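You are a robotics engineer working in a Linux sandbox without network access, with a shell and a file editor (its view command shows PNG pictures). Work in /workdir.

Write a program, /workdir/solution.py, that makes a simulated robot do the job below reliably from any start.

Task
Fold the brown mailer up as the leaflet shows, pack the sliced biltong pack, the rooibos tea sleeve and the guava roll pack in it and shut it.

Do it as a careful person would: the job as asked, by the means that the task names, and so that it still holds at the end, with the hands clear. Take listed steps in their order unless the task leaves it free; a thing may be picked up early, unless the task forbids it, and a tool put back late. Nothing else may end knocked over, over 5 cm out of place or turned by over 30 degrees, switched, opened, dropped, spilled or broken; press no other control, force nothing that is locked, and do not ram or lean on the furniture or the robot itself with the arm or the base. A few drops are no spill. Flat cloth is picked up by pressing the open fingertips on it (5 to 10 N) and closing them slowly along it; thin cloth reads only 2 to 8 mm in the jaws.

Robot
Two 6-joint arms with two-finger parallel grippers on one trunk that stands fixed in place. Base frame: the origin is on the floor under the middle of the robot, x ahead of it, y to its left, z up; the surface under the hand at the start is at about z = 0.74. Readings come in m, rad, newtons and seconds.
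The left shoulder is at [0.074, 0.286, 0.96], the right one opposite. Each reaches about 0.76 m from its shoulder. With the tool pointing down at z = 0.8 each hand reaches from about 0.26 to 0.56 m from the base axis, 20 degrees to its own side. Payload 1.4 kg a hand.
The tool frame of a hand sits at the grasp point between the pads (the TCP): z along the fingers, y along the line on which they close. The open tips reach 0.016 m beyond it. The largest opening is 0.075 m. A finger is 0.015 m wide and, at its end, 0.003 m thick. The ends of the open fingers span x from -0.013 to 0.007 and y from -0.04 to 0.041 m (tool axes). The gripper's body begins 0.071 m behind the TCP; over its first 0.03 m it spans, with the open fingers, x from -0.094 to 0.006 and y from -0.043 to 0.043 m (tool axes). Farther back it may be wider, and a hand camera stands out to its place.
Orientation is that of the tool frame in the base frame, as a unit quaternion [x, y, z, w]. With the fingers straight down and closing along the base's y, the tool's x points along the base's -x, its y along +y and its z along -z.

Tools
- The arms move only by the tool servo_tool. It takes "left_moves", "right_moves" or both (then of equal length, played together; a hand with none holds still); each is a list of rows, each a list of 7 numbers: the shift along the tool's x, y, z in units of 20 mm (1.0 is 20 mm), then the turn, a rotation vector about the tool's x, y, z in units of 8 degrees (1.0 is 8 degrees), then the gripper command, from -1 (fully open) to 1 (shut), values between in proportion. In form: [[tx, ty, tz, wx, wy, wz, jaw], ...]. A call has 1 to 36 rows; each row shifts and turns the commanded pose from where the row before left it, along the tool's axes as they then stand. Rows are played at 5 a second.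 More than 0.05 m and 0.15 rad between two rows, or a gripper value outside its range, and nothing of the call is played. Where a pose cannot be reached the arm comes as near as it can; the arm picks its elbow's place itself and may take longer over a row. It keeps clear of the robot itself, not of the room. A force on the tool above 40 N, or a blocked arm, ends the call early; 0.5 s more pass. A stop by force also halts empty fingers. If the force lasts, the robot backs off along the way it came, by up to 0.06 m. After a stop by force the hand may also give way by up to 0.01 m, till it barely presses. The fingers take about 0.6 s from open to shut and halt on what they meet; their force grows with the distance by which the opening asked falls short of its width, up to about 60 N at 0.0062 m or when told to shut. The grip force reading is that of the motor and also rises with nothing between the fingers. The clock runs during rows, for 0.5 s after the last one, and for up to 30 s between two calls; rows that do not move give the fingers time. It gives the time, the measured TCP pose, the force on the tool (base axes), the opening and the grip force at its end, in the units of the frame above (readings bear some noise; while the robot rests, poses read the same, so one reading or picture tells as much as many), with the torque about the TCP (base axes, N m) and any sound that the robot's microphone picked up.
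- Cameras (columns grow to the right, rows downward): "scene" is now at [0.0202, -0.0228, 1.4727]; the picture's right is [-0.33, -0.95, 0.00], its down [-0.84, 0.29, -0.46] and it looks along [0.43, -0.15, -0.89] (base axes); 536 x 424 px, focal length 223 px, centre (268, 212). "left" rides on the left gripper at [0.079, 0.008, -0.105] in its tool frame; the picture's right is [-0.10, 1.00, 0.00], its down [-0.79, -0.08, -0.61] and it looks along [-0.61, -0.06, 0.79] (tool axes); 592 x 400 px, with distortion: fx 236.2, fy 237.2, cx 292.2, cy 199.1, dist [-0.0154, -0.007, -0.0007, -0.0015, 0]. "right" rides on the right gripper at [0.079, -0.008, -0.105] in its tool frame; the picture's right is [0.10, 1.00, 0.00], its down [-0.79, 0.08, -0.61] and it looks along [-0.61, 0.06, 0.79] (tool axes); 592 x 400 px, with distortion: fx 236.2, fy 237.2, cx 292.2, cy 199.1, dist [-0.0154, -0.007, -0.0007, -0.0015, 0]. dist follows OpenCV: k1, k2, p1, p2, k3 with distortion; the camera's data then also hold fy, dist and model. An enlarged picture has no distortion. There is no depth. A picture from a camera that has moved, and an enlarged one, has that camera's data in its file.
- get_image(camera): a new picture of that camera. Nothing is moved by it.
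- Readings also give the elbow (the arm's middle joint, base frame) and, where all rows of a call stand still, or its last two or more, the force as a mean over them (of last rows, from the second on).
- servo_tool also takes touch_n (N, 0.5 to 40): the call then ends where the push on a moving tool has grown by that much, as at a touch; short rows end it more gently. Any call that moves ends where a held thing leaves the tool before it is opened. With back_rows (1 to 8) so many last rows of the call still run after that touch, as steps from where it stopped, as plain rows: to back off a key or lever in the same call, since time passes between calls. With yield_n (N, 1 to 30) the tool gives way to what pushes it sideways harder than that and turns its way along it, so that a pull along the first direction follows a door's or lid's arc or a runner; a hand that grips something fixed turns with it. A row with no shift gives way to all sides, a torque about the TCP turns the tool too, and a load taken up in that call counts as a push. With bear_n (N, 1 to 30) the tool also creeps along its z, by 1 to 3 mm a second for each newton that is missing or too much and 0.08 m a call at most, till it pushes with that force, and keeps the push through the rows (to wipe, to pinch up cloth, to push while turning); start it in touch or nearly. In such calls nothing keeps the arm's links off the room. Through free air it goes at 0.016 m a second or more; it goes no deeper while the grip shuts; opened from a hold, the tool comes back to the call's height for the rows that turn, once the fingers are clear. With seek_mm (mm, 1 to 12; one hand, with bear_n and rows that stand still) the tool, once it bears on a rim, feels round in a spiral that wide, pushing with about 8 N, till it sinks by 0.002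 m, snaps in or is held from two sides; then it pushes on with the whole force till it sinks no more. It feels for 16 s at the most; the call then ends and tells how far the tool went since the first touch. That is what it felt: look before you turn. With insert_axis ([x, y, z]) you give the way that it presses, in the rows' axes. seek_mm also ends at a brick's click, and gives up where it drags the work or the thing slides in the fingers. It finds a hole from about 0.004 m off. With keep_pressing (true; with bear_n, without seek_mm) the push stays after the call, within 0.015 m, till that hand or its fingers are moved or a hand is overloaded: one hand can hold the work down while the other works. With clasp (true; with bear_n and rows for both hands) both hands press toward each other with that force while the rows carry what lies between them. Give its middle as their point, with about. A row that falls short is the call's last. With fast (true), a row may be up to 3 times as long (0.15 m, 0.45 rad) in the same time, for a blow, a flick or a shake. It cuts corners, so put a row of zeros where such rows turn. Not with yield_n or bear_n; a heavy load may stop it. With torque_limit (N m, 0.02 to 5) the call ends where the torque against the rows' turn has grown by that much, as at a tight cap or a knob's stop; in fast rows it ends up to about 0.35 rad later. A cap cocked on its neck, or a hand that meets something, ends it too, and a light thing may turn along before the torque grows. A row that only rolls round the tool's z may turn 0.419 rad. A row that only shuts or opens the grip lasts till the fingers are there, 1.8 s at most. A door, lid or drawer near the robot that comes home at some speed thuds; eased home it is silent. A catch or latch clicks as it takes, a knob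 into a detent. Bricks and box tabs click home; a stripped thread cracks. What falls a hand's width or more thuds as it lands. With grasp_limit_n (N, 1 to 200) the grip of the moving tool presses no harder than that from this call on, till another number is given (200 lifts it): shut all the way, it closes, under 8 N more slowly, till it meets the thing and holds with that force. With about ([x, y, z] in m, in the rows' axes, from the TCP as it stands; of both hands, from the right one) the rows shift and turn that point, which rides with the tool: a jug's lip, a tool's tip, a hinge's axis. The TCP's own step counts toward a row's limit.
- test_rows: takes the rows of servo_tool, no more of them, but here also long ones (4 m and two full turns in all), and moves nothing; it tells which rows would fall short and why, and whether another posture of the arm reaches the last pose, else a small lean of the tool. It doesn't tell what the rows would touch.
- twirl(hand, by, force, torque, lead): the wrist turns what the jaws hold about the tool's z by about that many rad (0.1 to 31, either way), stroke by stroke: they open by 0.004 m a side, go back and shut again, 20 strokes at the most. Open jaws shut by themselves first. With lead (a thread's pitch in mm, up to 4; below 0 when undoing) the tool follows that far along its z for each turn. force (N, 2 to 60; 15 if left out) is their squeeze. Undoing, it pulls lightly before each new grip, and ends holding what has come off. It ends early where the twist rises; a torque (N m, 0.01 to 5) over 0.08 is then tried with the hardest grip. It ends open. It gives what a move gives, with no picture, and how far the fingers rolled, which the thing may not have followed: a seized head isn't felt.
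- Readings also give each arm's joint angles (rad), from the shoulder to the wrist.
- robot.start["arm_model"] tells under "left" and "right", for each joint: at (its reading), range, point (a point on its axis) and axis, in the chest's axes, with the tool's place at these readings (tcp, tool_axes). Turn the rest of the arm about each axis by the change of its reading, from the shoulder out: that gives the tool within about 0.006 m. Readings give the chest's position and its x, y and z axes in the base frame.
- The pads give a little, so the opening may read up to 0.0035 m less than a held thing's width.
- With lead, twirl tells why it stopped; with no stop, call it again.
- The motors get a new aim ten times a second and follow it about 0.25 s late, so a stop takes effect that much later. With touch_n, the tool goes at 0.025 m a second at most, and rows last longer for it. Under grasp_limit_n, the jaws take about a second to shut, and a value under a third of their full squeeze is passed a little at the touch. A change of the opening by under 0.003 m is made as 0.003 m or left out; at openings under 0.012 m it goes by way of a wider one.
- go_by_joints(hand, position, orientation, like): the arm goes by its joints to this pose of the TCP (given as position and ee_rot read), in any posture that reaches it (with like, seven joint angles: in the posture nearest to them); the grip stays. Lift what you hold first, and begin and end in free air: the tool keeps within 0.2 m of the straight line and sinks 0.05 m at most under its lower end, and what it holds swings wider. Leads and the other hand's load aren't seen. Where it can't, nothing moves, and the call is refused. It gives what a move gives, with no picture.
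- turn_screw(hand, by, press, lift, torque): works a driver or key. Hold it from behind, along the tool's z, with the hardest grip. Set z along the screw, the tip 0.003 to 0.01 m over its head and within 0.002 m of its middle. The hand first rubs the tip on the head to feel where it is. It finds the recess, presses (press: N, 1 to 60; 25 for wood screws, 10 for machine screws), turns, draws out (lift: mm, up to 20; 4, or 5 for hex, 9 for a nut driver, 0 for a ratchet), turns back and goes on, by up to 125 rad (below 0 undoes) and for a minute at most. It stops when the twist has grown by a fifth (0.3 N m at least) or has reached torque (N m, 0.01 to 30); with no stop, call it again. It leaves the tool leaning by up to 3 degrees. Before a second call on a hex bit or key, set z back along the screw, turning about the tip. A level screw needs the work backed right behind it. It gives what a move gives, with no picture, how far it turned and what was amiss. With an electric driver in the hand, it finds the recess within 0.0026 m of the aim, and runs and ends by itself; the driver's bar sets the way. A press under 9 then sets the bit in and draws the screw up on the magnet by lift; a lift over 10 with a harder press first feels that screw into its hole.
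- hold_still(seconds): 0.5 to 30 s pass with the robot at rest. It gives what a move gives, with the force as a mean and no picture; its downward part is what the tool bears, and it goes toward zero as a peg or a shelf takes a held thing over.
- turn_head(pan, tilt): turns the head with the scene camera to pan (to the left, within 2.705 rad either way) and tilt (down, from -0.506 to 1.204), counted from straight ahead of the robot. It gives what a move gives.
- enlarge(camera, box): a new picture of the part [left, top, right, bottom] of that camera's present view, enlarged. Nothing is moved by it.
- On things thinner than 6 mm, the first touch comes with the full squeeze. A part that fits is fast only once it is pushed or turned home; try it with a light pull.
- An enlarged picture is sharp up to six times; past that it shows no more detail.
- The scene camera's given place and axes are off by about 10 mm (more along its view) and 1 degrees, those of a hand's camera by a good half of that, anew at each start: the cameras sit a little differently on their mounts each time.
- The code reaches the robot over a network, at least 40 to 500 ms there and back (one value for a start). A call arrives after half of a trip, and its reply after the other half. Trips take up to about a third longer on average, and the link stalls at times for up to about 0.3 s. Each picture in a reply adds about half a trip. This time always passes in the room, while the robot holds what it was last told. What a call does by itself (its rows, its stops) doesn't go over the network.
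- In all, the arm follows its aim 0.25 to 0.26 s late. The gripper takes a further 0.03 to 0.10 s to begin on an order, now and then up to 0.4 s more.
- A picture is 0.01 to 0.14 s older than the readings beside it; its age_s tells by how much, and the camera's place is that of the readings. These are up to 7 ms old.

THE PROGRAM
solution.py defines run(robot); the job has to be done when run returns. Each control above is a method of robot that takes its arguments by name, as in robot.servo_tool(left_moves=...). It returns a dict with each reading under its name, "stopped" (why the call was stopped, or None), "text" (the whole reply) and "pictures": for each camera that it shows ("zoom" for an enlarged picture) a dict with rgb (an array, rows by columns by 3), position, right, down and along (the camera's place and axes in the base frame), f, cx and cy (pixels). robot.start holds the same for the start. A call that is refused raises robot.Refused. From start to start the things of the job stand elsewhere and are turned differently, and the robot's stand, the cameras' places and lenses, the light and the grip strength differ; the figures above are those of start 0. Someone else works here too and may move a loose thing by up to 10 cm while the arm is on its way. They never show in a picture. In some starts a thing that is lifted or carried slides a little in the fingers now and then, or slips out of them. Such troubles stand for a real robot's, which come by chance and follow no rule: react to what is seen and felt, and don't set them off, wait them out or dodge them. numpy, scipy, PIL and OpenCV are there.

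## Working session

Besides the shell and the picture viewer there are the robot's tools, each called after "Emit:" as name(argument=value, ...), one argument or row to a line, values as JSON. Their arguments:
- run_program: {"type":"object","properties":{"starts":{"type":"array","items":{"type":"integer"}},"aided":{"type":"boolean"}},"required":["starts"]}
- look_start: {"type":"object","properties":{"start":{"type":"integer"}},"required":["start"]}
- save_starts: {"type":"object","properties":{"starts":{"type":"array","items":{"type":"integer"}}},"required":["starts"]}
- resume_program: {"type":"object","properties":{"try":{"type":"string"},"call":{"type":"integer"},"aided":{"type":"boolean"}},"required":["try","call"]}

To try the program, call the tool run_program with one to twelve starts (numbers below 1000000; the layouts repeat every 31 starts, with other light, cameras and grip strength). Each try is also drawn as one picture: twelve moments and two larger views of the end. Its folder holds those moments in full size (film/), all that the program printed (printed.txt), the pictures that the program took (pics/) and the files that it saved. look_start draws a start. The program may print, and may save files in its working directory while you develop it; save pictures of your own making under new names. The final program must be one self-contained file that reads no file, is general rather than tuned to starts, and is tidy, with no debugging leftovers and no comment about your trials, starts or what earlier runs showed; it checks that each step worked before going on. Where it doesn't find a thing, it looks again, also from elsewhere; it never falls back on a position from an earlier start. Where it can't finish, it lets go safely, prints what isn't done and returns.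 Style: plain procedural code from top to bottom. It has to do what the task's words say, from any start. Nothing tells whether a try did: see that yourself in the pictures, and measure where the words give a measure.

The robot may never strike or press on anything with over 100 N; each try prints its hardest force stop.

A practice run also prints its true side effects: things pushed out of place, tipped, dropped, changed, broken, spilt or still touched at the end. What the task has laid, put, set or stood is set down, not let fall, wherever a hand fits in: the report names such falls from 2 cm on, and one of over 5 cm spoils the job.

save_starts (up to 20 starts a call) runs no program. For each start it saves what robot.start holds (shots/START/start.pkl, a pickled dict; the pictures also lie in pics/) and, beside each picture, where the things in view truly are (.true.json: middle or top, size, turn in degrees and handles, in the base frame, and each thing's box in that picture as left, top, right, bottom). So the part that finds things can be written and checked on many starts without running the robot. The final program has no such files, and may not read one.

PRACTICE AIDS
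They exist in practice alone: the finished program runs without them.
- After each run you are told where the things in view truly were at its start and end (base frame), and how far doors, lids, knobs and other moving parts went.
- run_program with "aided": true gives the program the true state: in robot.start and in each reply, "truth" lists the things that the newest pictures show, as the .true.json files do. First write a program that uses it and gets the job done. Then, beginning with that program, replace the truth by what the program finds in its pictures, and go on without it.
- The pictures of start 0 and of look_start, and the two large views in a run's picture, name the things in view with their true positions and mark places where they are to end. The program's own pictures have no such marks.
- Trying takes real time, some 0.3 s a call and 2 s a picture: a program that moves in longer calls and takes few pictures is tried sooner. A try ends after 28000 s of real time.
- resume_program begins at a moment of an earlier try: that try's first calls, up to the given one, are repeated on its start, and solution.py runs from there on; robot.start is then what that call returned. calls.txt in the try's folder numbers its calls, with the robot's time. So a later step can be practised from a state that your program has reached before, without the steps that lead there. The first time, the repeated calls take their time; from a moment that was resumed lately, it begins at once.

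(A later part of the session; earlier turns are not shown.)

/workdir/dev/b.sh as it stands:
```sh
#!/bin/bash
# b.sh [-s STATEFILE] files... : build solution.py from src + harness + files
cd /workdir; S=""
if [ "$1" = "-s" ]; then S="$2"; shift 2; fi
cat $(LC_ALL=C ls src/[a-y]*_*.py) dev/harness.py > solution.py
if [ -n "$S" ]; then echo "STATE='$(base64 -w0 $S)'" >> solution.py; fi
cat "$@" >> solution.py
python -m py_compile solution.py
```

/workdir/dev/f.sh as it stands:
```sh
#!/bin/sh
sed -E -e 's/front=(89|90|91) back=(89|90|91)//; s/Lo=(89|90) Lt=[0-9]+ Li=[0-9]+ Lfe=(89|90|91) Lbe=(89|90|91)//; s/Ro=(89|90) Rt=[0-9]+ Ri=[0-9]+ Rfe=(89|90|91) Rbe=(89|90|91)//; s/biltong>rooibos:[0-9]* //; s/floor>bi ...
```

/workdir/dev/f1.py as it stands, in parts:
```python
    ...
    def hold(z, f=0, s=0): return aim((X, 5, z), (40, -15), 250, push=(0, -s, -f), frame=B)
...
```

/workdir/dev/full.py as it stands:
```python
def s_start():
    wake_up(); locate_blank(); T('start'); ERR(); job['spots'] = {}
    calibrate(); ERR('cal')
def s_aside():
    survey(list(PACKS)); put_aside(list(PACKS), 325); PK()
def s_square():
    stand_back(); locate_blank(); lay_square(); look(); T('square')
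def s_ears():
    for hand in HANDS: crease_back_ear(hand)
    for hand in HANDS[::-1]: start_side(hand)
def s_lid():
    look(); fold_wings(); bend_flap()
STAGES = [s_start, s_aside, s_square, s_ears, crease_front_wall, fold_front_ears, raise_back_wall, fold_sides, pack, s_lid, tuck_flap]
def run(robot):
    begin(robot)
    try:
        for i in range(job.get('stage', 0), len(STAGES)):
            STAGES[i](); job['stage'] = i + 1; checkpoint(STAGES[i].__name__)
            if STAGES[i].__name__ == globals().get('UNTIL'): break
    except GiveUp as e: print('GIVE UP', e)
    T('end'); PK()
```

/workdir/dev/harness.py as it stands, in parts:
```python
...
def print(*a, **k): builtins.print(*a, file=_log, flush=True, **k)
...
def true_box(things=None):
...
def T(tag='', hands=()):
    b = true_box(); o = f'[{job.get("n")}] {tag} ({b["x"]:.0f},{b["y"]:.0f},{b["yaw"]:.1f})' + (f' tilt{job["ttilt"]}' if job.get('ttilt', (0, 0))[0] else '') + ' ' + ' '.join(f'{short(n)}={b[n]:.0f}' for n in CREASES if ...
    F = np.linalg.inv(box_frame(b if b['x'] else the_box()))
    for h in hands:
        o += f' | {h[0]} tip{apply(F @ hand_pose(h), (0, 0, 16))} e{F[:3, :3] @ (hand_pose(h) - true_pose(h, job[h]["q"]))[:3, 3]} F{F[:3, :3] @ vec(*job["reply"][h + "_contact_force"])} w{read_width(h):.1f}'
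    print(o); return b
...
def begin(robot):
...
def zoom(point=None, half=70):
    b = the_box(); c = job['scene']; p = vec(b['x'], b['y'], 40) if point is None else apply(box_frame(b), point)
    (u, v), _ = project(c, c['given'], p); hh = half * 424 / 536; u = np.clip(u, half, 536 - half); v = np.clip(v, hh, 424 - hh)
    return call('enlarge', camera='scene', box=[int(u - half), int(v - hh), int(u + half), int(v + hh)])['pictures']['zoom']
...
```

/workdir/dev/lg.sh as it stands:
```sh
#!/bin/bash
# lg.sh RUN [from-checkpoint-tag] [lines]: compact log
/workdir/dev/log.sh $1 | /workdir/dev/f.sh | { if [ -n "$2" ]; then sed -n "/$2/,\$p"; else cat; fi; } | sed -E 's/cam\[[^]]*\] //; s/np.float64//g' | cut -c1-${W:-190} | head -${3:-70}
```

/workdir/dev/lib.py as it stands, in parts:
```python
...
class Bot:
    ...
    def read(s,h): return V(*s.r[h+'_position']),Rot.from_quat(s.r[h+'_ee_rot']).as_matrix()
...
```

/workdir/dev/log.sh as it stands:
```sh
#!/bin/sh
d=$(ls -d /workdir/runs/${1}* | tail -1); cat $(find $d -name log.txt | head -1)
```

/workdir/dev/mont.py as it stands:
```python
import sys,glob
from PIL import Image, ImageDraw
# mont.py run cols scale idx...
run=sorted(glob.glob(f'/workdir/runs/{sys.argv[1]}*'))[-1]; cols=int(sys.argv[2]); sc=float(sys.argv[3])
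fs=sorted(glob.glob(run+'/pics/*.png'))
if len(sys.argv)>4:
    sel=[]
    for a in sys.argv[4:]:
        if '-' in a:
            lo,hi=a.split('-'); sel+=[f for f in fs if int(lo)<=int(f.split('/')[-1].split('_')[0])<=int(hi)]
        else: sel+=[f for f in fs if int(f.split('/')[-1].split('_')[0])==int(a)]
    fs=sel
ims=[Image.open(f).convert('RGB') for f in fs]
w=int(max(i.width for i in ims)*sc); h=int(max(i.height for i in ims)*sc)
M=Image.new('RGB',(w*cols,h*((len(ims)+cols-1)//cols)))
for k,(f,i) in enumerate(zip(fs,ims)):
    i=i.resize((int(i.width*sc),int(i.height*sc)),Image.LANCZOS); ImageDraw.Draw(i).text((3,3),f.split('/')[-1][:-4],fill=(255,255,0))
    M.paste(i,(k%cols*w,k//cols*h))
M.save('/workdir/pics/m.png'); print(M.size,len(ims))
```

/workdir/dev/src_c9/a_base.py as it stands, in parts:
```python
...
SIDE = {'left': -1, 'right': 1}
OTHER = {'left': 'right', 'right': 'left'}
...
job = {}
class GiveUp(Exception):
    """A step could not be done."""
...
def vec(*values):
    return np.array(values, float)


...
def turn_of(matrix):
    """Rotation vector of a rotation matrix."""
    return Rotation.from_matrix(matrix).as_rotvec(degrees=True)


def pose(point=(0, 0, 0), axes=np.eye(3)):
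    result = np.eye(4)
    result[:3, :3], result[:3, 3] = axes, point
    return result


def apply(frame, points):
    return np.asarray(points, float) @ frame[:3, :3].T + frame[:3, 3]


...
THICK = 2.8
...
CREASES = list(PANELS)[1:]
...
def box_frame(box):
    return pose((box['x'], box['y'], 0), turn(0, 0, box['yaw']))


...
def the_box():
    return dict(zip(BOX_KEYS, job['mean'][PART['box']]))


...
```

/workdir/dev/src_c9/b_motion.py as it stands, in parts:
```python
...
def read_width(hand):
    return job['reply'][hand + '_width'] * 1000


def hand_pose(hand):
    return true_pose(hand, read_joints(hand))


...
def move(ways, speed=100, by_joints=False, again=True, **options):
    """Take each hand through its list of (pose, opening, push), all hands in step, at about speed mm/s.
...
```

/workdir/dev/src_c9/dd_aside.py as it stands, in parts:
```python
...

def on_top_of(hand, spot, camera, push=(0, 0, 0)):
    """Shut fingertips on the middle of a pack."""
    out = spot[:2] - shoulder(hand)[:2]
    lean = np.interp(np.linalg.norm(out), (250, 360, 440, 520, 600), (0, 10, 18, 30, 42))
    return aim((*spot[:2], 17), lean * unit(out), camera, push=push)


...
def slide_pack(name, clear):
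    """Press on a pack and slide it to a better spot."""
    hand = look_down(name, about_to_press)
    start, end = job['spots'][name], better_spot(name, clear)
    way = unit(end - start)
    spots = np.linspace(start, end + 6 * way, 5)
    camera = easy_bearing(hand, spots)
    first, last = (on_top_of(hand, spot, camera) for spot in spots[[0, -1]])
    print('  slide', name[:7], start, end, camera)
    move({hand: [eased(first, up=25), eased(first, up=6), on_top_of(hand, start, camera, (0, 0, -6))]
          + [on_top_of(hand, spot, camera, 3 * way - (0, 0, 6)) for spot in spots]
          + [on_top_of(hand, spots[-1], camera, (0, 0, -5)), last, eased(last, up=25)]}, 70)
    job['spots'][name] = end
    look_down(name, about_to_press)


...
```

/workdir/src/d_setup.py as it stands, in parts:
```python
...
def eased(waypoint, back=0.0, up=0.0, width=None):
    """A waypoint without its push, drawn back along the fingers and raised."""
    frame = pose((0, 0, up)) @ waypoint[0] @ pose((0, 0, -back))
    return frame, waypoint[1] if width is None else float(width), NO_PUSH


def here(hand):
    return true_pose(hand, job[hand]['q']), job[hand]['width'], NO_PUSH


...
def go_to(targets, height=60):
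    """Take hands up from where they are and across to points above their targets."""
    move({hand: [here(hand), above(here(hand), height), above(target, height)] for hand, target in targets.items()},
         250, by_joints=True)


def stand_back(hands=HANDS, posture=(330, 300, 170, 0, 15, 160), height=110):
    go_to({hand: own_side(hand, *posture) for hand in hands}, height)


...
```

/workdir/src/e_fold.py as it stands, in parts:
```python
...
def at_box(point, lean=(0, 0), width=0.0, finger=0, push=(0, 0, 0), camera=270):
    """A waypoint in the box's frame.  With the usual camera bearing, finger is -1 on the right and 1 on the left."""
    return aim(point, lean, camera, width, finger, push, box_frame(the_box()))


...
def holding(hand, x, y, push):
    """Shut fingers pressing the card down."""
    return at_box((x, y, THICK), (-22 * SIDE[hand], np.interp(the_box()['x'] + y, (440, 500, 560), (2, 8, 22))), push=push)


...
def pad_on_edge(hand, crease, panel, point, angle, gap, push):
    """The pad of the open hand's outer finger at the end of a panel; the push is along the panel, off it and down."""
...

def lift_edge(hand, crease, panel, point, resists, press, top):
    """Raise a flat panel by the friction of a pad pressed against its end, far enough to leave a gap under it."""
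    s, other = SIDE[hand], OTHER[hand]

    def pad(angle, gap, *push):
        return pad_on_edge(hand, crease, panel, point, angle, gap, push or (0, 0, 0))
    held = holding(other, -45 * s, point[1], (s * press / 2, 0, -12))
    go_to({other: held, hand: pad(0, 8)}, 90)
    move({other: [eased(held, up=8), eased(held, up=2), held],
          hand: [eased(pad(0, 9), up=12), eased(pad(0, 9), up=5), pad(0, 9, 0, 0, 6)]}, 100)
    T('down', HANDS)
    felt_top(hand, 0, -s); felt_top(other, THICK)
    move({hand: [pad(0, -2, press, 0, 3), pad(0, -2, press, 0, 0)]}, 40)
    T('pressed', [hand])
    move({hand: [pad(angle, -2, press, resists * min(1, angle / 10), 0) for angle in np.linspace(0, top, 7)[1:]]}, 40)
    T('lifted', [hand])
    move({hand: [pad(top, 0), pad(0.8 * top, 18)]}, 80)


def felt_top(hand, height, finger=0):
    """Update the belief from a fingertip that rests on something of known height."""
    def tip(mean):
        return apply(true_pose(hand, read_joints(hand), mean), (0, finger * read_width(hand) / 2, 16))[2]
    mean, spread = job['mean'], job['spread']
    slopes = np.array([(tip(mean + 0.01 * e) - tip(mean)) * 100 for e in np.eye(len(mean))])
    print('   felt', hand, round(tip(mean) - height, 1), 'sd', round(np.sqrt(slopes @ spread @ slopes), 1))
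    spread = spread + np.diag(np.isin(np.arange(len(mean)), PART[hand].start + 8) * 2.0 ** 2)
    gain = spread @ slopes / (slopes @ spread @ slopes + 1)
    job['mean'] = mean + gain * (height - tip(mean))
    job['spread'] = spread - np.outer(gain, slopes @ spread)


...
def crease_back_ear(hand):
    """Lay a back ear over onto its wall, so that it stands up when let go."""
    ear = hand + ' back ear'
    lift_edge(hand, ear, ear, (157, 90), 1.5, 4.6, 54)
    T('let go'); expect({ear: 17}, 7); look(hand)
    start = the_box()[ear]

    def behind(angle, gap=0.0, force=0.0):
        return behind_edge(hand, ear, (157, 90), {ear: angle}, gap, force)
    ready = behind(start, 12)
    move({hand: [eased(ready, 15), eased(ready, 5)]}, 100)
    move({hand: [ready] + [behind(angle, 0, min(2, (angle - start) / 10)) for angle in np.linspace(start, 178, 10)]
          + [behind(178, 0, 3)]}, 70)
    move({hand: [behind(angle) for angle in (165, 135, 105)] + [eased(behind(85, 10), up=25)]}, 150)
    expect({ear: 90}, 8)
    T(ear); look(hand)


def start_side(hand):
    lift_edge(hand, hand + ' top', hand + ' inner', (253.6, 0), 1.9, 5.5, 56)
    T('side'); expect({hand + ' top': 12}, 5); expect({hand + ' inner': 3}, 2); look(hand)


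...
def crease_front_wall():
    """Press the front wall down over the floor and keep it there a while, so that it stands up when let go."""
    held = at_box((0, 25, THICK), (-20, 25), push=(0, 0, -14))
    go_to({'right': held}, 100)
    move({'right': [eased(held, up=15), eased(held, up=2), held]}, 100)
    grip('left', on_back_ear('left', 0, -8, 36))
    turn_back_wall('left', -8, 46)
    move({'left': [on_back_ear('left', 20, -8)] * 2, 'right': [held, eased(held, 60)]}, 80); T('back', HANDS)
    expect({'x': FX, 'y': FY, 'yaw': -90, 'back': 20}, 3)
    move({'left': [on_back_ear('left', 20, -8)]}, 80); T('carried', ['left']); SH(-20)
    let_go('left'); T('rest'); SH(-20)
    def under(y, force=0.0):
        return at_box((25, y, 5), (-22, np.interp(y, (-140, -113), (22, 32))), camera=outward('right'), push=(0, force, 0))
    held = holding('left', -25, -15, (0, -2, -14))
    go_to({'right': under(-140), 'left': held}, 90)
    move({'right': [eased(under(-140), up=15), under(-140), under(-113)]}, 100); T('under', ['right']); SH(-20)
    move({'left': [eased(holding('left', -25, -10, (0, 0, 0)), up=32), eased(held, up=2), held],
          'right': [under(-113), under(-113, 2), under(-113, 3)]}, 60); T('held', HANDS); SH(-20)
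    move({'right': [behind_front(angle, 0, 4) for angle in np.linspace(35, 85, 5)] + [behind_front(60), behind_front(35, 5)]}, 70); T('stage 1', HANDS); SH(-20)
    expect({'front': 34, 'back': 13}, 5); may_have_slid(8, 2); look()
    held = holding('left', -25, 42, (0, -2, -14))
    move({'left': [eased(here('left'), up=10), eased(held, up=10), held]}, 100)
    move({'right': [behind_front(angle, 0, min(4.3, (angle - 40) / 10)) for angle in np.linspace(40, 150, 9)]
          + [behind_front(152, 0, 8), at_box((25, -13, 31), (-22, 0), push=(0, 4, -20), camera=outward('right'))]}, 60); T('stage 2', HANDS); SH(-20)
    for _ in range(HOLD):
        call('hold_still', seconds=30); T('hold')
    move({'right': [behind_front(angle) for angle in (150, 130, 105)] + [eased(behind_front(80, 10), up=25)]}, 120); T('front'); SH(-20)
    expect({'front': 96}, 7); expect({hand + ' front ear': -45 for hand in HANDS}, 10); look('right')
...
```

```bash
cd /workdir; W=170 dev/lg.sh 067_start0 "checkpoint.*s_start" 130 | grep -v "felt\|obs\[.* ok" | cut -d'|' -f1,2
```

```text
== checkpoint 22 s_start t=20
survey {'sliced ': ((0.97), array([444. , 264.4, 90.6])), 'rooibos': ((0.75), array([ 230.5, -480.2, 77.1])), 'guava r': ((0.79), array([ 522.2, -309.5, 61.1]))}
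 look_down guava r 0.9 [ 518.8 -311.8 61.1] [-3.4 -2.4 0. ]
 slide guava r [ 518.8 -311.8 61.1] [ 515. -395. 61.1] 180
 look_down guava r 0.81 [ 519.2 -399.8 60.1] [ 4.2 -4.8 -0.9]
 look_down sliced 0.97 [449.4 262.9 92.3] [ 5.4 -1.5 1.7]
 slide sliced [449.4 262.9 92.3] [455. 440. 92.3] 180
 look_down sliced 0.96 [463.9 439. 91.7] [ 8.9 -1. -0.6]
 sli[-523.1 51.4 8. ] 15/0 roo[428.4 14.4 9. ] -1/0 gua[290.8 281.6 8. ] -19/0
== checkpoint 37 s_aside t=52
[43] dragged (358,-13,-90.0) 
[47] dragged (401,17,-90.8) 
 ERR [-4.6 -7.3 0.1] 
[48] square (401,17,-90.8) 
== checkpoint 48 s_square t=76
[50] down (401,17,-90.8) | l tip[-138.1 81.5 4.1] e[-1.4 -3.2 0.7] F[0.9 0.5 9.8] w44.9 
[51] pressed (401,17,-90.8) | l tip[-122.8 81.4 7.7] e[ 2.5 -3.3 4.2] F[-4.5 -4.8 0.5] w45.2
[52] lifted (401,17,-90.8) Lbe=39 | l tip[-109.9 80.9 42.2] e[-5.6 -3.8 -6.3] F[-4. -0.6 -0.1] w45.2
[53] let go (401,17,-90.8) Lbe=14
 ERR [-4.4 -7.3 0.1] 
[58] left back ear (401,17,-90.8) Lbe=91
 ERR [-4.4 -7.6 0.1] 
[62] down (401,17,-90.8) Lbe=90 | l tip[-37.7 82.9 0.5] e[-0.1 -2.6 -2.2] F[-1.5 -2.6 13.3] w0.0 
[63] pressed (401,17,-90.8) Lbe=90 | r tip[115.9 86. 16.6] e[-23.2 0.5 12.9] F[ 0.5 -0.7 -0.2] w45.2
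[64] lifted (401,17,-90.8) Lbe=90 | r tip[100.5 79.7 46.1] e[-17.5 -5.5 -2.5] F[ 1.8 -2.7 0.3] w45.2
[65] let go (401,17,-90.8) Lbe=90
 ERR [-4.2 -7.8 0. ] Rbe:11/0
[70] right back ear (401,17,-90.8) Lbe=90
 ERR [-4.3 -7.7 -0. ] Rbe:90/0
[74] down (402,17,-90.7) Lbe=90 | l tip[-38. -5.9 2.2] e[-0.6 -0.7 -0.6] F[-1.6 1.7 14.5] w0.0 
[75] pressed (402,17,-90.7) Lbe=90 | r tip[234.9 -7.5 6.7] e[-2. -1.9 3.1] F[ 7. -0.1 -2.5] w45.6
[76] lifted (402,17,-90.7) Lbe=90 | r tip[189.5 -6.9 63.8] e[-14.8 -1.2 -3. ] F[ 1. -2.6 -0.2] w44.9
[77] side (402,17,-90.7) Lbe=90
 ERR [-5.7 -8.1 -0.1] Rbe:90/0
[81] down (402,17,-90.7) Lbe=90 | l tip[-232.7 -6.4 3.4] e[-0.5 -1.4 -0.2] F[0.2 1.1 7.5] w44.9 
[82] pressed (402,17,-90.7) Lbe=90 | l tip[-218.6 -5.2 5.9] e[ 2.3 -0.1 2.1] F[-5.7 -1.3 -0.5] w45.2
[83] lifted (402,16,-90.7) Lt=33 Li=19 Lbe=90 | l tip[-191.3 -5.6 62.6] e[-1. -0.4 -4. ] F[-3.4 0.5 1. ] w45.2
[84] side (402,16,-90.7) Lt=11 Li=4 Lbe=90
 ERR [-5.8 -7. -0.1] Rbe:90/0
== checkpoint 86 s_ears t=142
[92] pinched (402,17,-90.7) Lt=11 Li=4 Lbe=90 | l tip[-92.1 95.4 17.9] e[-0.3 -0.2 -0.6] F[ 0.2 -1.6 1. ] w2.0
[93] turned (402,17,-90.7) back=46 Lt=11 Li=4 Lbe=90 | l tip[-90.9 71.4 40. ] e[ 0.8 0.3 -1.8] F[ 0.8 2.7 -2.7] w2.0 
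[94] back (399,14,-91.0) back=20 Lt=11 Li=4 Lbe=90 | l tip[-93.4 87.2 29.5] e[ 1.6 -2.6 -1.5] F[-0.9 -1.7 0.8] w2.0 
[95] carried (456,36,-90.9) back=19 Lt=11 Li=4 Lbe=90 | l tip[-93.4 86.9 29.8] e[ 1.8 -3.4 -1.2] F[-2.1 -3.3 0.2] w2.0
[96] rest (458,36,-90.9) tilt(15, 17) back=16 Lt=11 Li=4 Lbe=90
[98] under (462,36,-90.2) tilt(15, 17) back=15 Lt=11 Li=4 Lbe=90 | r tip[ 32. -122.8 6.3] e[ 0.6 -2.8 1.4] F[0.2 0.1 1.5] w0.0
[99] held (467,35,-87.6) front=22 back=15 Lt=11 Li=4 Lbe=90 | l tip[-20.8 -21.7 1.5] e[ 0.3 4.2 -1.3] F[ 0.1 1.2 14.5] w0.0 
[100] stage 1 (467,35,-87.6) front=35 back=15 Lt=11 Li=4 Lbe=90 | l tip[-20.8 -21.7 1.6] e[ 0.3 4.2 -1.2] F[ 0.5 2.3 15.3] w0.0 
 ERR [-6.3 -7.2 0.1] Rbe:90/0
[103] stage 2 (468,35,-87.6) front=147 back=14 Lt=11 Li=4 Lfe=-27 Lbe=90 Rfe=-27 | l tip[-19.2 25.4 1.5] e[-0.8 -8.5 -1.1] F[-0.1 0.5 16.3] w0.0 
[104] hold (469,35,-87.6) front=161 back=14 Lt=11 Li=4 Lfe=-77 Lbe=90 Rfe=-77
[105] hold (469,35,-87.6) front=161 back=14 Lt=11 Li=4 Lfe=-78 Lbe=90 Rfe=-78
[106] front (469,35,-87.6) front=97 back=14 Lt=11 Li=4 Lfe=-44 Lbe=90 Rfe=-44
 ERR [-7.2 -6.7 0. ] Rbe:90/0
== checkpoint 108 crease_front_wall t=247
[112] pinched (469,35,-87.5) front=96 back=14 Lt=11 Li=4 Lfe=-44 Lbe=90 Rfe=-44 | r tip[ 51.5 -65.8 34.5] e[ 0.1 -0.8 0.8] F[-0.8 0.6 2.2] w2.0
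[117] swept (468,36,-87.2) front=91 back=14 Lt=11 Li=4 Lfe=167 Lbe=90 Rfe=-44 | l tip[-53.5 -93. 24.3] e[-0.6 -2.6 -0.7] F[-0.3 3.7 -1.5] w70.2 
[118] left front ear (468,36,-87.2) front=91 back=14 Lt=11 Li=4 Lfe=85 Lbe=90 Rfe=-44
 ERR [-7.1 -7.1 -0.1] Rbe:90/0
[124] pinched (468,36,-87.2) front=91 back=14 Lt=11 Li=4 Lfe=85 Lbe=90 Rfe=-44 | l tip[-38.9 -68.2 34.2] e[-0.6 0.2 0.3] F[-1.2 0.1 2.6] w2.0
 ERR [-6.8 -7.3 -0.1] Rbe:90/0
[130] swept (468,36,-87.2) front=91 back=14 Lt=11 Li=4 Lfe=85 Lbe=90 Rfe=169 | l tip[-40.7 -69.3 31.7] e[-2.2 -0.9 -2.2] F[-0.8 -0.1 13.9] w2.0 
[131] right front ear (468,36,-87.2) front=91 back=14 Lt=11 Li=4 Lfe=85 Lbe=90 Rfe=86
 ERR [-6.7 -7.3 -0. ] Rbe:90/0
[135] carried (363,5,-90.2) front=90 back=14 Lt=11 Li=4 Lfe=85 Lbe=90 Rfe=86
 ERR [-9.5 -5.9 0.1] Rbe:90/0
== checkpoint 137 fold_front_ears t=294
 settle [-0.3 -1.4 -2.9 -0.1 0.1 -0.3]
[142] pinched (363,5,-90.2) front=90 back=14 Lt=11 Li=4 Lfe=85 Lbe=90 Rfe=86 | r tip[106.7 80.1 23.2] e[-0. -1.9 -1.3] F[0.7 0.8 1.2] w0.0
[143] turned (363,5,-90.2) front=90 back=14 Lt=11 Li=4 Lfe=85 Lbe=90 Rfe=86 | l tip[-40.4 -72.4 33.1] e[ 0. 4.1 -0.9] F[-0.7 1.6 10.2] w2.0 
[144] left off (358,5,-88.9) tilt(13, 15) front=88 back=14 Lt=11 Li=4 Lfe=85 Lbe=90 Rfe=86
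 obs[146] s BAD 497/1304 box[ 8.2 -1.3 0.8] back=49 Lt=12 Li=3 Lfe=88 Rt=0 Ri=1 Rfe=87 Rbe=90
 obs[146] l BAD 212/1004 box[-2.1 2. 1.1] back=49 Lt=12 Li=3 Lfe=89 Rt=0 Ri=1 Rfe=86 Rbe=90
 ERR [-4.5 -5.9 -1.2] back:49/14 Rbe:90/0
[150] pinched (357,6,-89.8) tilt(13, 15) front=88 back=14 Lt=11 Li=4 Lfe=85 Lbe=90 Rfe=86 | l tip[-93.1 60.3 34.8] e[-0.3 -0.4 -2.3] F[-0.3 0.9 0.8] w2.0
[152] turned (354,7,-90.1) front=88 back=41 Lt=11 Li=4 Lfe=85 Lbe=90 Rfe=86 | l tip[-92.2 39.1 32.7] e[-0.1 -0.1 2.9] F[1.2 0.5 4.9] w2.0 
[154] carried (395,3,-90.4) front=88 back=42 Lt=11 Li=4 Lfe=85 Lbe=90 Rfe=86
 ERR [-6.3 -4.9 -0.1] back:90/42 Rbe:90/0
== checkpoint 156 raise_back_wall t=321
[159] raised (395,3,-90.6) front=88 back=42 Lt=11 Li=4 Lfe=85 Lbe=90 Rfe=86 | r tip[131.8 -9.8 111.1] e[-2.9 -1.9 0.2] F[ 1.1 -3.1 -1.5] w69.8
[160] rolled (395,3,-90.5) front=88 back=42 Lt=11 Li=4 Lfe=85 Lbe=90 Rfe=86 | l tip[-95.6 39.7 29.5] e[ 2.5 -1.7 -0.3] F[ 0.5 -0.7 14.2] w2.0 
[161] squeezed (395,3,-90.5) front=88 back=42 Lt=11 Li=4 Lfe=85 Lbe=90 Rfe=90 | r tip[103.9 -5.3 12.2] e[-0.7 -1. -0.7] F[-0.1 0.7 0.5] w2.0
[162] eased (395,3,-90.5) front=88 back=42 Lt=11 Li=4 Lfe=85 Lbe=90 Rfe=86 | r tip[104.1 -5.2 12.1] e[-0.5 -0.9 -0.8] F[-1.7 0.5 -0.8] w14.0
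[163] light (395,3,-90.7) front=88 back=42 Lt=11 Li=4 Lfe=85 Lbe=90 Rfe=90 | r tip[104.1 -5. 12.1] e[-0.5 -0.9 -0.8] F[-2.2 1.5 1.1] w2.3
14.6
[164] slid (395,3,-90.7) front=92 back=42 Lt=11 Li=4 Lfe=85 Lbe=90 Rfe=90 | r tip[105. -8.6 3.9] e[ 0.4 -4.4 -2. ] F[ 0.2 -1.4 20.6] w2.3
[165] eased (395,3,-90.7) front=92 back=42 Lt=11 Li=4 Lfe=85 Lbe=90 Rfe=89 | r tip[103.2 -1.5 12.5] e[-1.3 2.4 -0.5] F[-0.4 0.5 -1.8] w13.7
[166] light (395,3,-90.7) front=92 back=42 Lt=11 Li=4 Lfe=85 Lbe=90 Rfe=91 | r tip[103.4 0.2 15.5] e[-1.2 4. 2.5] F[-0.5 1.1 0.2] w2.3
13.1
[167] slid (395,3,-90.7) front=92 back=42 Lt=11 Li=4 Lfe=85 Lbe=90 Rfe=91 | r tip[104.5 -5.2 4.9] e[-0. -1.2 -1.1] F[ 0.5 0.7 19.1] w2.7
[168] eased (395,3,-90.7) front=92 back=42 Lt=11 Li=4 Lfe=85 Lbe=90 Rfe=86 | r tip[104.6 -1.5 13.2] e[0. 2.4 0.2] F[ 0.3 0. -2.2] w14.4
[169] light (395,3,-90.7) front=92 back=42 Lt=11 Li=4 Lfe=85 Lbe=90 Rfe=90 | r tip[103.7 -0.7 15.7] e[-0.9 3.1 2.7] F[-0.6 -0.6 0.5] w2.0
26.6
[170] slid (395,3,-90.7) front=92 back=42 Lt=11 Li=4 Lfe=85 Lbe=90 Rfe=90 | r tip[106. -6.2 9.6] e[ 1.3 -2.1 3.6] F[ 0.7 -2.1 24.8] w2.0
```

```bash
cd /workdir; dev/log.sh 067_start0 | sed -n '/^\[50\]/,/^\[84\]/p' | grep -v "ERR\|obs" | sed -E 's/\([-0-9,.]*\)//; s/  +/ /g' | cut -c1-200; dev/log.sh 067_start0 | head -20 | cut -c1-150;  dev/log.sh 067_start20 | head -20 | cut -c1-150
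```

```text
[50] down | l tip[-138.1 81.5 4.1] e[-1.4 -3.2 0.7] F[0.9 0.5 9.8] w44.9 | r tip[50.9 82.3 3. ] e[-1.4 -3.1 0.3] F[ 1.5 0.4 13.3] w0.0
 felt left 0.9 sd 1.4
 felt right 0.2 sd 1.8
[51] pressed | l tip[-122.8 81.4 7.7] e[ 2.5 -3.3 4.2] F[-4.5 -4.8 0.5] w45.2
[52] lifted Lbe=39 | l tip[-109.9 80.9 42.2] e[-5.6 -3.8 -6.3] F[-4. -0.6 -0.1] w45.2
[53] let go Lbe=14
[58] left back ear Lbe=91
[62] down Lbe=90 | l tip[-37.7 82.9 0.5] e[-0.1 -2.6 -2.2] F[-1.5 -2.6 13.3] w0.0 | r tip[152.9 80.7 4. ] e[ 1.4 -4.6 0.6] F[ 0. -2.4 8.2] w44.9
 felt right 0.7 sd 0.9
 felt left -2.3 sd 0.9
[63] pressed Lbe=90 | r tip[115.9 86. 16.6] e[-23.2 0.5 12.9] F[ 0.5 -0.7 -0.2] w45.2
[64] lifted Lbe=90 | r tip[100.5 79.7 46.1] e[-17.5 -5.5 -2.5] F[ 1.8 -2.7 0.3] w45.2
[65] let go Lbe=90
[70] right back ear Lbe=90
[74] down Lbe=90 | l tip[-38. -5.9 2.2] e[-0.6 -0.7 -0.6] F[-1.6 1.7 14.5] w0.0 | r tip[250.5 -10.1 1.2] e[ 2.2 -4.3 -2.4] F[ 0.3 -1.6 6.8] w44.9
 felt right -2.1 sd 0.9
 felt left -0.6 sd 1.0
[75] pressed Lbe=90 | r tip[234.9 -7.5 6.7] e[-2. -1.9 3.1] F[ 7. -0.1 -2.5] w45.6
[76] lifted Lbe=90 | r tip[189.5 -6.9 63.8] e[-14.8 -1.2 -3. ] F[ 1. -2.6 -0.2] w44.9
[77] side Lbe=90
[81] down Lbe=90 | l tip[-232.7 -6.4 3.4] e[-0.5 -1.4 -0.2] F[0.2 1.1 7.5] w44.9 | r tip[54.2 -8.2 3.4] e[ 0.9 -2.4 0.7] F[ 3.3 -0.5 13.1] w0.0
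 felt left 0.0 sd 1.0
 felt right 0.6 sd 0.8
[82] pressed Lbe=90 | l tip[-218.6 -5.2 5.9] e[ 2.3 -0.1 2.1] F[-5.7 -1.3 -0.5] w45.2
[83] lifted Lt=33 Li=19 Lbe=90 | l tip[-191.3 -5.6 62.6] e[-1. -0.4 -4. ] F[-3.4 0.5 1. ] w45.2
[84] side Lt=11 Li=4 Lbe=90
  obs[4] s ok 465/901 cam[  2.6  -1.2 -19.1   0.1   0.2   0.1] box[-16.3   7.4  -2.3] 
[4] start (308,-52,-102.3) 
  ERR  [ -6.3 -12.6  -0. ] 
  obs[6] l ok 808/1444 cam[ 1.5 -6.6 -0.8  1.5  1.9 -4.3] box[2.4 6.2 0.4] 
  obs[7] r ok 894/1401 cam[-7.7 -9.3  2.8  0.6 -0.3  1.6] box[2.5 2.2 0. ] 
  obs[9] l ok 1039/1456 cam[-10.2   1.2   1.8   0.2  -0.9   0.1] box[ 0.4 -2.3 -0.2] 
  obs[10] r ok 803/941 cam[ 3.7 -5.2 -3.5  0.8 -0.8 -0. ] box[-1.4 -0.2  0.1] 
  obs[12] l ok 728/1237 cam[ 1.5  1.4 -0.1  0.3  0.1  0. ] box[-0.7 -0.5 -0.1] 
  obs[13] r ok 684/1183 cam[-0.3 -0.4  0.5 -0.2  0.   0.1] box[0.  0.1 0.1] 
  obs[15] l ok 948/1528 cam[ 3.5 -0.4 -0.4 -0.4  0.  -0.2] box[-0.7  0.2 -0. ] 
  obs[16] r ok 808/1012 cam[ 0.4 -1.8  0.5  0.3  0.3  0.2] box[ 0.3 -0.  -0. ] 
  obs[18] l ok 1077/1665 cam[ 1.5  1.3 -0.  -0.  -0.4  0.1] box[-0.3  0.  -0.2] 
  obs[19] r ok 1146/1364 cam[ 0.8  0.6  0.9  0.1 -0.2 -0.3] box[-0.1 -0.1  0. ] 
  obs[21] l ok 684/1293 cam[-0.8  1.1 -0.   0.1 -0.1  0.1] box[-0.1 -0.2 -0. ] 
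  obs[22] r ok 814/1204 cam[-0.  -1.4  0.3 -0.3  0.1  0.1] box[-0.   0.4  0.1] 
  ERR cal [-3.8 -6.8 -0. ] 
== checkpoint 22 s_start t=20
survey {'sliced ': (np.float64(0.97), array([444. , 264.4,  90.6])), 'rooibos': (np.float64(0.75), array([ 230.5, -480.2,   77.1])), 'guava r': (np.fl
  look_down guava r 0.9 [ 518.8 -311.8   61.1] [-3.4 -2.4  0. ]
  slide guava r [ 518.8 -311.8   61.1] [ 515.  -395.    61.1] 180
  obs[4] s ok 528/967 cam[  1.5  -0.5 -16.6   0.2   0.   -0.1] box[-9.3  3.   0.4] 
[4] start (338,-5,-90.0) 
  ERR  [-11.3   8.    0.4] 
  obs[6] l ok 643/1107 cam[-2.  -1.8 18.2  0.9  4.4  2.1] box[ 4.2 -6.7 -0.4] 
  obs[7] r ok 641/1211 cam[ 7.2 -3.  -0.6 -1.5  4.1  1.6] box[ 0.6  3.6 -0. ] 
  obs[9] l ok 1309/1685 cam[-5.9 10.5 -0.9  0.6 -0.3 -0.3] box[-1.  -3.  -0.1] 
  obs[10] r ok 1292/1508 cam[-7.3  6.8  5.4 -0.1 -1.2  0.5] box[1.7 0.3 0.1] 
  obs[12] l ok 779/1453 cam[-3.4  0.4 -1.2  0.1  0.1  0. ] box[ 0.2  0.2 -0.1] 
  obs[13] r ok 759/1249 cam[ 0.4 -1.2  0.1 -0.4  0.   0. ] box[-0.3  0.4  0.1] 
  obs[15] l ok 844/1383 cam[ 2.7  1.6 -1.3 -0.4  0.5 -0.2] box[-0.2  0.3  0.1] 
  obs[16] r ok 809/908 cam[ 1.9 -0.3 -0.1  0.3  0.4  0.1] box[-0.3 -0.2 -0.1] 
  obs[18] l ok 1305/1896 cam[ 1.   1.   2.  -0.1 -0.4  0.2] box[-0.4 -0.2 -0.2] 
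  obs[19] r ok 1248/1520 cam[ 0.3 -1.8  2.7  0.  -0.4 -0.4] box[-0.4  0.2  0.1] 
  obs[21] l ok 786/1170 cam[-1.2  0.5 -0.4  0.1  0.1 -0. ] box[-0.  -0.1 -0. ] 
  obs[22] r ok 851/1132 cam[ 0.5  0.6 -0.4 -0.1 -0.2 -0. ] box[-0.  -0.1 -0. ] 
  ERR cal [-7.3  2.8 -0.1] 
== checkpoint 22 s_start t=24
survey {'sliced ': (np.float64(0.97), array([480.6, 253.8,  97.6])), 'rooibos': (np.float64(0.81), array([ 552.4, -250. ,   83.7])), 'guava r': (np.fl
  look_down guava r 0.99 [ 250.1 -356.5   17.2] [-1.8  6.   1. ]
  slide guava r [ 250.1 -356.5   17.2] [ 350.  -365.    17.2] 105
```

```bash
cd /workdir; cat > dev/h9.py <<'EOF'
def run(robot):
    begin(robot)
    for hand, crease, panel, point, press in (('right','right back ear','right back ear',(157,90),4.6),('right','right top','right inner',(253.6,0),5.5)):
        s, other = SIDE[hand], OTHER[hand]
        def pad(angle, gap, *push): return pad_on_edge(hand, crease, panel, point, angle, gap, push or (0, 0, 0))
        def R(tag):
            F=np.linalg.inv(box_frame(the_box())); b=true_box()
            print(f'{tag:22s} pad', apply(F@hand_pose(hand),(0,-s*read_width(hand)/2,16))-vec(s*point[0],point[1],0), 'F',F[:3,:3]@vec(*job['reply'][hand+'_contact_force']), 'ang',b[crease], b[panel], 'tilt',turn_of(pad(0,0)[0][:3,:3].T@hand_pose(hand)[:3,:3]))
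        held = holding(other, -45 * s, point[1], (s * press / 2, 0, -12))
        go_to({other: held, hand: pad(0, 8)}, 90)
        move({other: [eased(held, up=8), eased(held, up=2), held], hand: [eased(pad(0, 9), up=12), eased(pad(0, 9), up=5), pad(0, 9, 0, 0, 6)]}, 100); R('down')
        felt_top(hand, 0, -s); felt_top(other, THICK)
        for k in (1,2,3,4): move({hand:[pad(0,9-11*k/4,press*k/4,0,6-3*k/4)]},40); R(f'in {k}')
        zoom((s*point[0],point[1],0),40)
        for d in (2,1,0): move({hand:[pad(0,-2,press,0,d)]},40); R(f'down {d}')
        zoom((s*point[0],point[1],0),40)
        for a in (3,6,9,15): move({hand:[pad(a,-2,press,1.5*min(1,a/10),0)]},40); R(f'angle {a}')
        zoom((s*point[0],point[1],0),40)
        move({hand:[pad(15,15)]},60)
EOF
dev/b.sh -s runs/067_start0/state048.pkl dev/h9.py
```

```text
(no output)
```

Emit:
resume_program(
  try="067_start0",
  call=48,
  aided=true,
)

```text
start 0: the program ran to its end; ended at 110 s after 34 calls; force stops 0; side effects: home parcel is still touched; picture: runs/068_start0/film.png
truly, at the start (base frame, m): brown mailer middle [0.308, -0.052, 0.741], turned -102.0 degrees; sliced biltong pack middle [0.455, 0.271, 0.748], turned 92.0 degrees; brown mailer inside top [0.312, -0.053, 0.743], turned -102.0 degrees; rooibos tea sleeve middle [0.233, -0.474, 0.749], turned -103.0 degrees; guava roll pack middle [0.523, -0.303, 0.748], turned 61.0 degrees; brown mailer left front ear middle [0.24, 0.093, 0.741], turned to -0.0 degrees (shut 90.0, open 0.0); brown mailer left outer wall middle [0.338, 0.085, 0.741], turned to 0.0 degrees (shut 90.0, open 0.0); brown mailer left wall top middle [0.346, 0.124, 0.741], turned to 0.0 degrees (shut 90.0, open 0.0); brown mailer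 front wall middle [0.212, -0.032, 0.741], turned to 0.0 degrees (shut 90.0, open 0.0); brown mailer left inner wall middle [0.354, 0.162, 0.741], turned to 0.0 degrees (shut 90.0, open 0.0); brown mailer left back ear middle [0.429, 0.052, 0.741], turned to 0.0 degrees (shut 90.0, open 0.0); brown mailer right inner wall middle [0.261, -0.266, 0.741], turned to 0.0 degrees (shut 90.0, open 0.0); brown mailer right wall top middle [0.27, -0.228, 0.741], turned to 0.0 degrees (shut 90.0, open 0.0); brown mailer back wall middle [0.404, -0.073, 0.741], turned to -0.0 degrees (shut 90.0, open 0.0); brown mailer right outer wall middle [0.278, -0.189, 0.741], turned to -0.0 degrees (shut 90.0, open 0.0); brown mailer right back ear middle [0.375, -0.197, 0.741], turned to 0.0 degrees (shut 90.0, open 0.0)
truly, at the end (base frame, m): brown mailer middle [0.401, 0.017, 0.741], turned -91.0 degrees; sliced biltong pack middle [0.467, 0.449, 0.748], turned 93.0 degrees; brown mailer inside top [0.405, 0.017, 0.743], turned -91.0 degrees; rooibos tea sleeve middle [0.233, -0.474, 0.749], turned -103.0 degrees; guava roll pack middle [0.523, -0.395, 0.748], turned 59.0 degrees; brown mailer right inner wall middle [0.399, -0.202, 0.742], turned to 0.5 degrees (shut 90.0, open 0.0); brown mailer right wall top middle [0.399, -0.163, 0.742], turned to 0.4 degrees (shut 90.0, open 0.0); brown mailer left outer wall middle [0.403, 0.157, 0.742], turned to 0.0 degrees (shut 90.0, open 0.0); brown mailer front wall middle [0.304, 0.018, 0.742], turned to 0.1 degrees (shut 90.0, open 0.0); brown mailer right outer wall middle [0.4, -0.123, 0.742], turned to 0.0 degrees (shut 90.0, open 0.0); brown mailer back wall middle [0.5, 0.015, 0.741], turned to 0.0 degrees (shut 90.0, open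 0.0); brown mailer left front ear middle [0.306, 0.146, 0.742], turned to 0.0 degrees (shut 90.0, open 0.0); brown mailer left back ear middle [0.5, 0.143, 0.742], turned to 0.1 degrees (shut 90.0, open 0.0); brown mailer left wall top middle [0.404, 0.197, 0.742], turned to 0.2 degrees (shut 90.0, open 0.0); brown mailer right front ear middle [0.303, -0.11, 0.742], turned to 0.0 degrees (shut 90.0, open 0.0); brown mailer right back ear middle [0.496, -0.112, 0.742], turned to 0.0 degrees (shut 90.0, open 0.0)
truly, parts that move: brown mailer left front ear turns from 90 (shut) to 0 (open) degrees: -0 at the start, -0 to -0 on the way, 0 at the end; brown mailer left outer wall turns from 90 (shut) to 0 (open) degrees: 0 at the start, 0 to 0.1 on the way, 0 at the end; brown mailer left wall top turns from 90 (shut) to 0 (open) degrees: 0 at the start, 0 to 0.3 on the way, 0.2 at the end; brown mailer front wall turns from 90 (shut) to 0 (open) degrees: 0 at the start, 0 to 0.1 on the way, 0.1 at the end; brown mailer left inner wall turns from 90 (shut) to 0 (open) degrees: 0 at the start, 0 to 0 on the way, -0 at the end; brown mailer left back ear turns from 90 (shut) to 0 (open) degrees: 0 at the start, 0 to 0.1 on the way, 0.1 at the end; brown mailer right inner wall turns from 90 (shut) to 0 (open) degrees: 0 at the start, 0 to 5.3 on the way, 0.5 at the end; brown mailer right wall top turns from 90 (shut) to 0 (open) degrees: 0 at the start, 0 to 5.5 on the way, 0.4 at the end
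```

```bash
cd /workdir; dev/log.sh 068; python dev/mont.py 068 3 0.7
```

```text
down                   pad [10.8 -3.9  0.9] F [ 0.9 -2.   8.8] ang 0.1 0.1 tilt [ 0.7  0.7 -0. ]
   felt right 0.9 sd 1.5
   felt left -0.4 sd 1.6
in 1                   pad [ 7.4 -4.3  1. ] F [ 1.7 -1.3  4. ] ang 0.1 0.1 tilt [0.2 0.7 0. ]
in 2                   pad [-0.6 -5.1  1.1] F [ 2.3 -2.4  0. ] ang 0.1 0.1 tilt [-0.4  0.8 -0.1]
in 3                   pad [-3.8 -5.1  1.3] F [ 4.9 -5.6  2.3] ang 0.0 0.0 tilt [-0.7  0.8 -0.3]
in 4                   pad [-4.5 -5.3  1.8] F [ 5.5 -3.   0.4] ang 0.1 0.1 tilt [-0.7  0.9  0. ]
down 2                 pad [-4.6 -4.9  2.8] F [ 4.  -0.3 -0.6] ang 0.9 0.9 tilt [-0.5  1.  -0.1]
down 1                 pad [-4.6 -4.8  3.2] F [ 4.  -1.2  0.1] ang 1.3 1.3 tilt [-0.5  1.  -0.1]
down 0                 pad [-4.7 -4.8  3.8] F [ 4.5 -2.5 -0.4] ang 1.9 1.9 tilt [-0.4  1.  -0.1]
angle 3                pad [-4.6 -4.9  4. ] F [ 6.1 -0.8 -0.5] ang 2.0 2.0 tilt [-0.4  1.  -0.1]
angle 6                pad [-4.6 -4.9  6.3] F [ 4.9 -1.5 -1. ] ang 4.3 4.3 tilt [-0.2  1.2  0. ]
angle 9                pad [-4.6 -4.6  7. ] F [ 4.1  0.3 -1. ] ang 4.7 4.7 tilt [-0.3  1.2  0. ]
angle 15               pad [-5.4 -4.6 12.5] F [ 3.3  1.3 -1.3] ang 10.0 10.0 tilt [-0.5  1.1  0. ]
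down                   pad [11.  -4.1 -1.6] F [-0.1 -1.   5.3] ang -0.0 -0.0 tilt [0.7 0.6 0.2]
   felt right -1.6 sd 1.0
   felt left -1.0 sd 1.0
in 1                   pad [ 7.9 -4.3 -0.2] F [ 2.  -2.2  5.8] ang -0.0 -0.0 tilt [0.4 0.7 0.2]
in 2                   pad [-2.5 -2.9  0.5] F [ 1.4 -2.5  1. ] ang -0.0 -0.0 tilt [-0.9  0.4 -0.1]
in 3                   pad [-3.1 -2.5  0.9] F [ 3.1 -0.2 -0.1] ang -0.0 -0.0 tilt [-0.9  0.4 -0.1]
in 4                   pad [-4.  -2.5  1.2] F [ 5.4 -1.2 -0.3] ang -0.0 -0.0 tilt [-0.8  0.4  0. ]
down 2                 pad [-4.  -2.6  1.6] F [ 4.2 -2.  -1.6] ang -0.0 -0.0 tilt [-0.7  0.4  0. ]
down 1                 pad [-3.9 -2.6  2.3] F [ 5.7 -1.7  0.3] ang -0.0 -0.0 tilt [-0.5  0.6  0. ]
down 0                 pad [-4.2 -2.5  2.5] F [ 6.1  0.9 -1.6] ang -0.0 -0.0 tilt [-0.7  0.5  0. ]
angle 3                pad [-4.1 -2.5  3.9] F [ 5.5  1.  -0.7] ang -0.0 -0.0 tilt [-0.7  0.5  0. ]
angle 6                pad [-4.3 -2.7  8.5] F [ 5.5  0.4 -0.8] ang 1.1 0.9 tilt [-0.4  0.5 -0.1]
angle 9                pad [-4.8 -2.5 13. ] F [ 5.5 -0.8 -1.4] ang 2.6 2.4 tilt [-0.4  0.5 -0.1]
angle 15               pad [-6.  -2.8 20.6] F [ 5.2 -0.5 -1.2] ang 5.5 5.3 tilt [-0.4  0.4  0. ]
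(1125, 888) 7
```

View /workdir/pics/m.png

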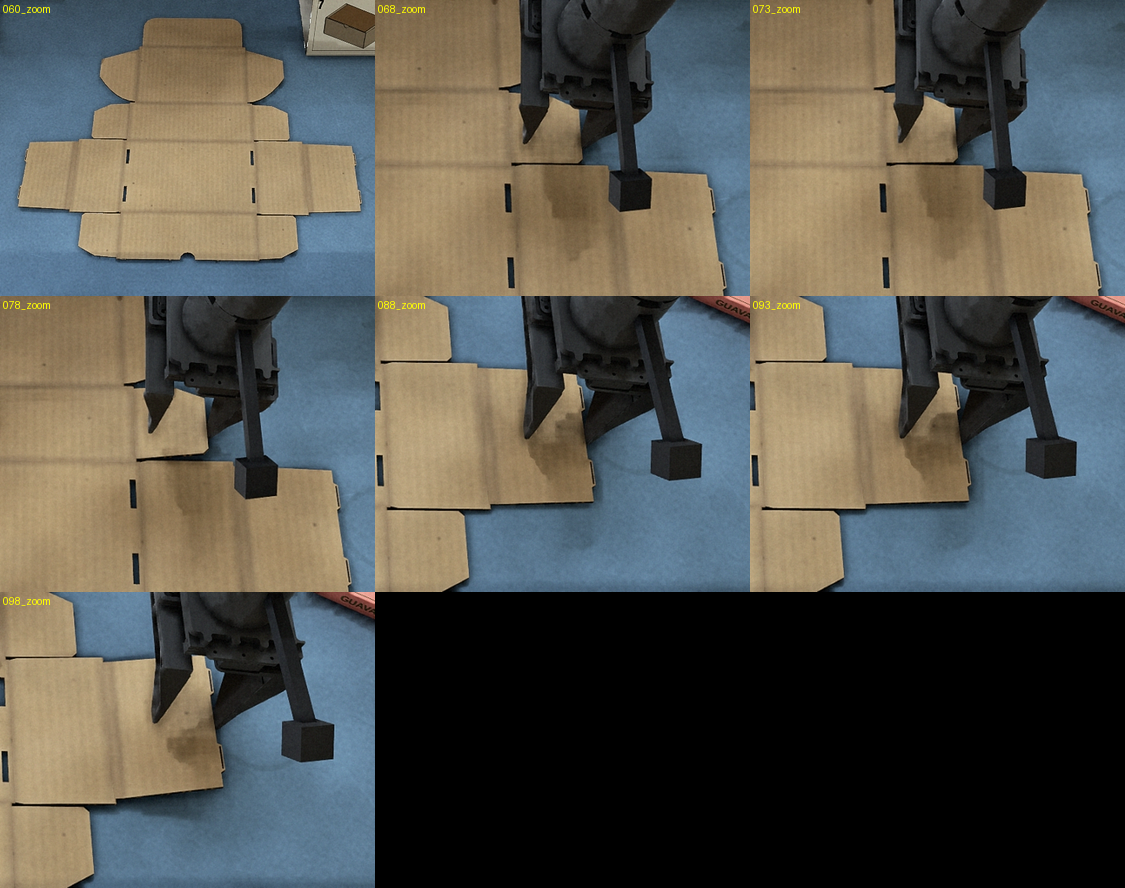

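```bash
cd /workdir; python - <<'EOF'
p='src/e_fold.py'; s=open(p).read()
a=s.index('def lift_edge'); b=s.index('def felt_top')
s=s[:a]+'''def lift_edge(hand, crease, panel, point, resists, press, top):
    """Raise a flat panel by the friction of a pad pressed against its end; tells whether the pad kept its hold."""
    s, other = SIDE[hand], OTHER[hand]

    def pad(angle, gap, *push):
        return pad_on_edge(hand, crease, panel, point, angle, gap, push or (0, 0, 0))
    held = holding(other, -45 * s, point[1], (s * press / 2, 0, -12))
    go_to({other: held, hand: pad(0, 8)}, 90)
    move({other: [eased(held, up=8), eased(held, up=2), held],
          hand: [eased(pad(0, 9), up=12), eased(pad(0, 9), up=5), pad(0, 9, 0, 0, 6)]}, 100)
    T('down', [hand])
    felt_top(hand, 0, -s); felt_top(other, THICK)
    move({hand: [pad(0, -3, press, 0, 7.5), pad(0, -3, press + 1, 0, 5), pad(0, -3, press, 0, 0)]}, 20)
    T('pressed', [hand])
    move({hand: [pad(angle, -3, press, resists * min(1, angle / 10), 0) for angle in np.linspace(0, top, 7)[1:]]}, 35)
    T('lifted', [hand])
    held_on = s * miss_at_box(hand)[0] > -8
    move({hand: [pad(top, 0), pad(0.8 * top, 18)]}, 80)
    return held_on


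def miss_at_box(hand):
    """How far a hand is from where it was sent, in the box's axes."""
    return (hand_pose(hand) - here(hand)[0])[:3, 3] @ box_frame(the_box())[:3, :3]


'''+s[b:]
s=s.replace("""    lift_edge(hand, ear, ear, (157, 90), 1.5, 4.6, 54)
""","""    insist(lambda: lift_edge(hand, ear, ear, (157, 90), 1.5, 4.6, 60), f'the {ear} could not be lifted')
""")
s=s.replace("""    lift_edge(hand, hand + ' top', hand + ' inner', (253.6, 0), 1.9, 5.5, 56)
""","""    insist(lambda: lift_edge(hand, hand + ' top', hand + ' inner', (253.6, 0), 1.9, 5.5, 60),
           f'the {hand} side could not be lifted')
""")
s=s.replace("at_box((25, y, 5), (-22, np.interp(y, (-140, -113), (22, 32)))","at_box((25, y, 11), (-22, np.interp(y, (-140, -116), (22, 32)))").replace("under(-113","under(-116")
open(p,'w').write(s)

p='src/d_setup.py'; s=open(p).read()
s=s.replace('''def stand_back(''','''def bear_on(hand, waypoint):
    """Push down at a waypoint till the hand rests on something; gives how much higher than expected that is."""
    rise = 0
    for _ in range(4):
        move({hand: [(pose((0, 0, rise)) @ waypoint[0],) + waypoint[1:]]}, 40)
        miss = (hand_pose(hand) - here(hand)[0])[2, 3]
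        rise += miss
        if miss > -1.5:
            break
    return rise


def insist(step, failure, tries=4):
    """Repeat a step till it tells that it has worked."""
    if not any(step() for _ in range(tries)):
        raise GiveUp(failure)


def stand_back(''')
open(p,'w').write(s)

p='src/dd_aside.py'; s=open(p).read()
s=s.replace("def on_top_of(hand, spot, camera, push=(0, 0, 0)):","def on_top_of(hand, spot, camera, height=17, push=(0, 0, 0)):").replace("(*spot[:2], 17), lean","(*spot[:2], height), lean")
a=s.index("    first, last = (on_top_of"); b=s.index("    job['spots'][name] = end")
s=s[:a]+'''    move({hand: [on_top_of(hand, start, camera, height) for height in (45, 26)]}, 70)
    height = 17 + bear_on(hand, on_top_of(hand, start, camera, push=(0, 0, -6)))
    print('  slide', name[:7], start, end, camera, round(height, 1))
    move({hand: [on_top_of(hand, spot, camera, height - 1, 3 * way - (0, 0, 6)) for spot in spots]
          + [on_top_of(hand, spots[-1], camera, height + up, (0, 0, -down)) for up, down in ((0, 5), (0, 0), (25, 0))]}, 70)
'''+s[b:]
open(p,'w').write(s)

p='dev/harness.py'; s=open(p).read()
s+='''
_ERR = ERR
def ERR(tag=''):
    _ERR(tag); b, t = the_box(), true_box()
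    if job.get('truth') and globals().get('STRICT', 1) and any(abs(b[n] - t[n]) > 25 for n in CREASES): raise GiveUp('dev: belief is off')
'''
open(p,'w').write(s)
EOF
dev/b.sh dev/full.py
```

```text
(no output)
```

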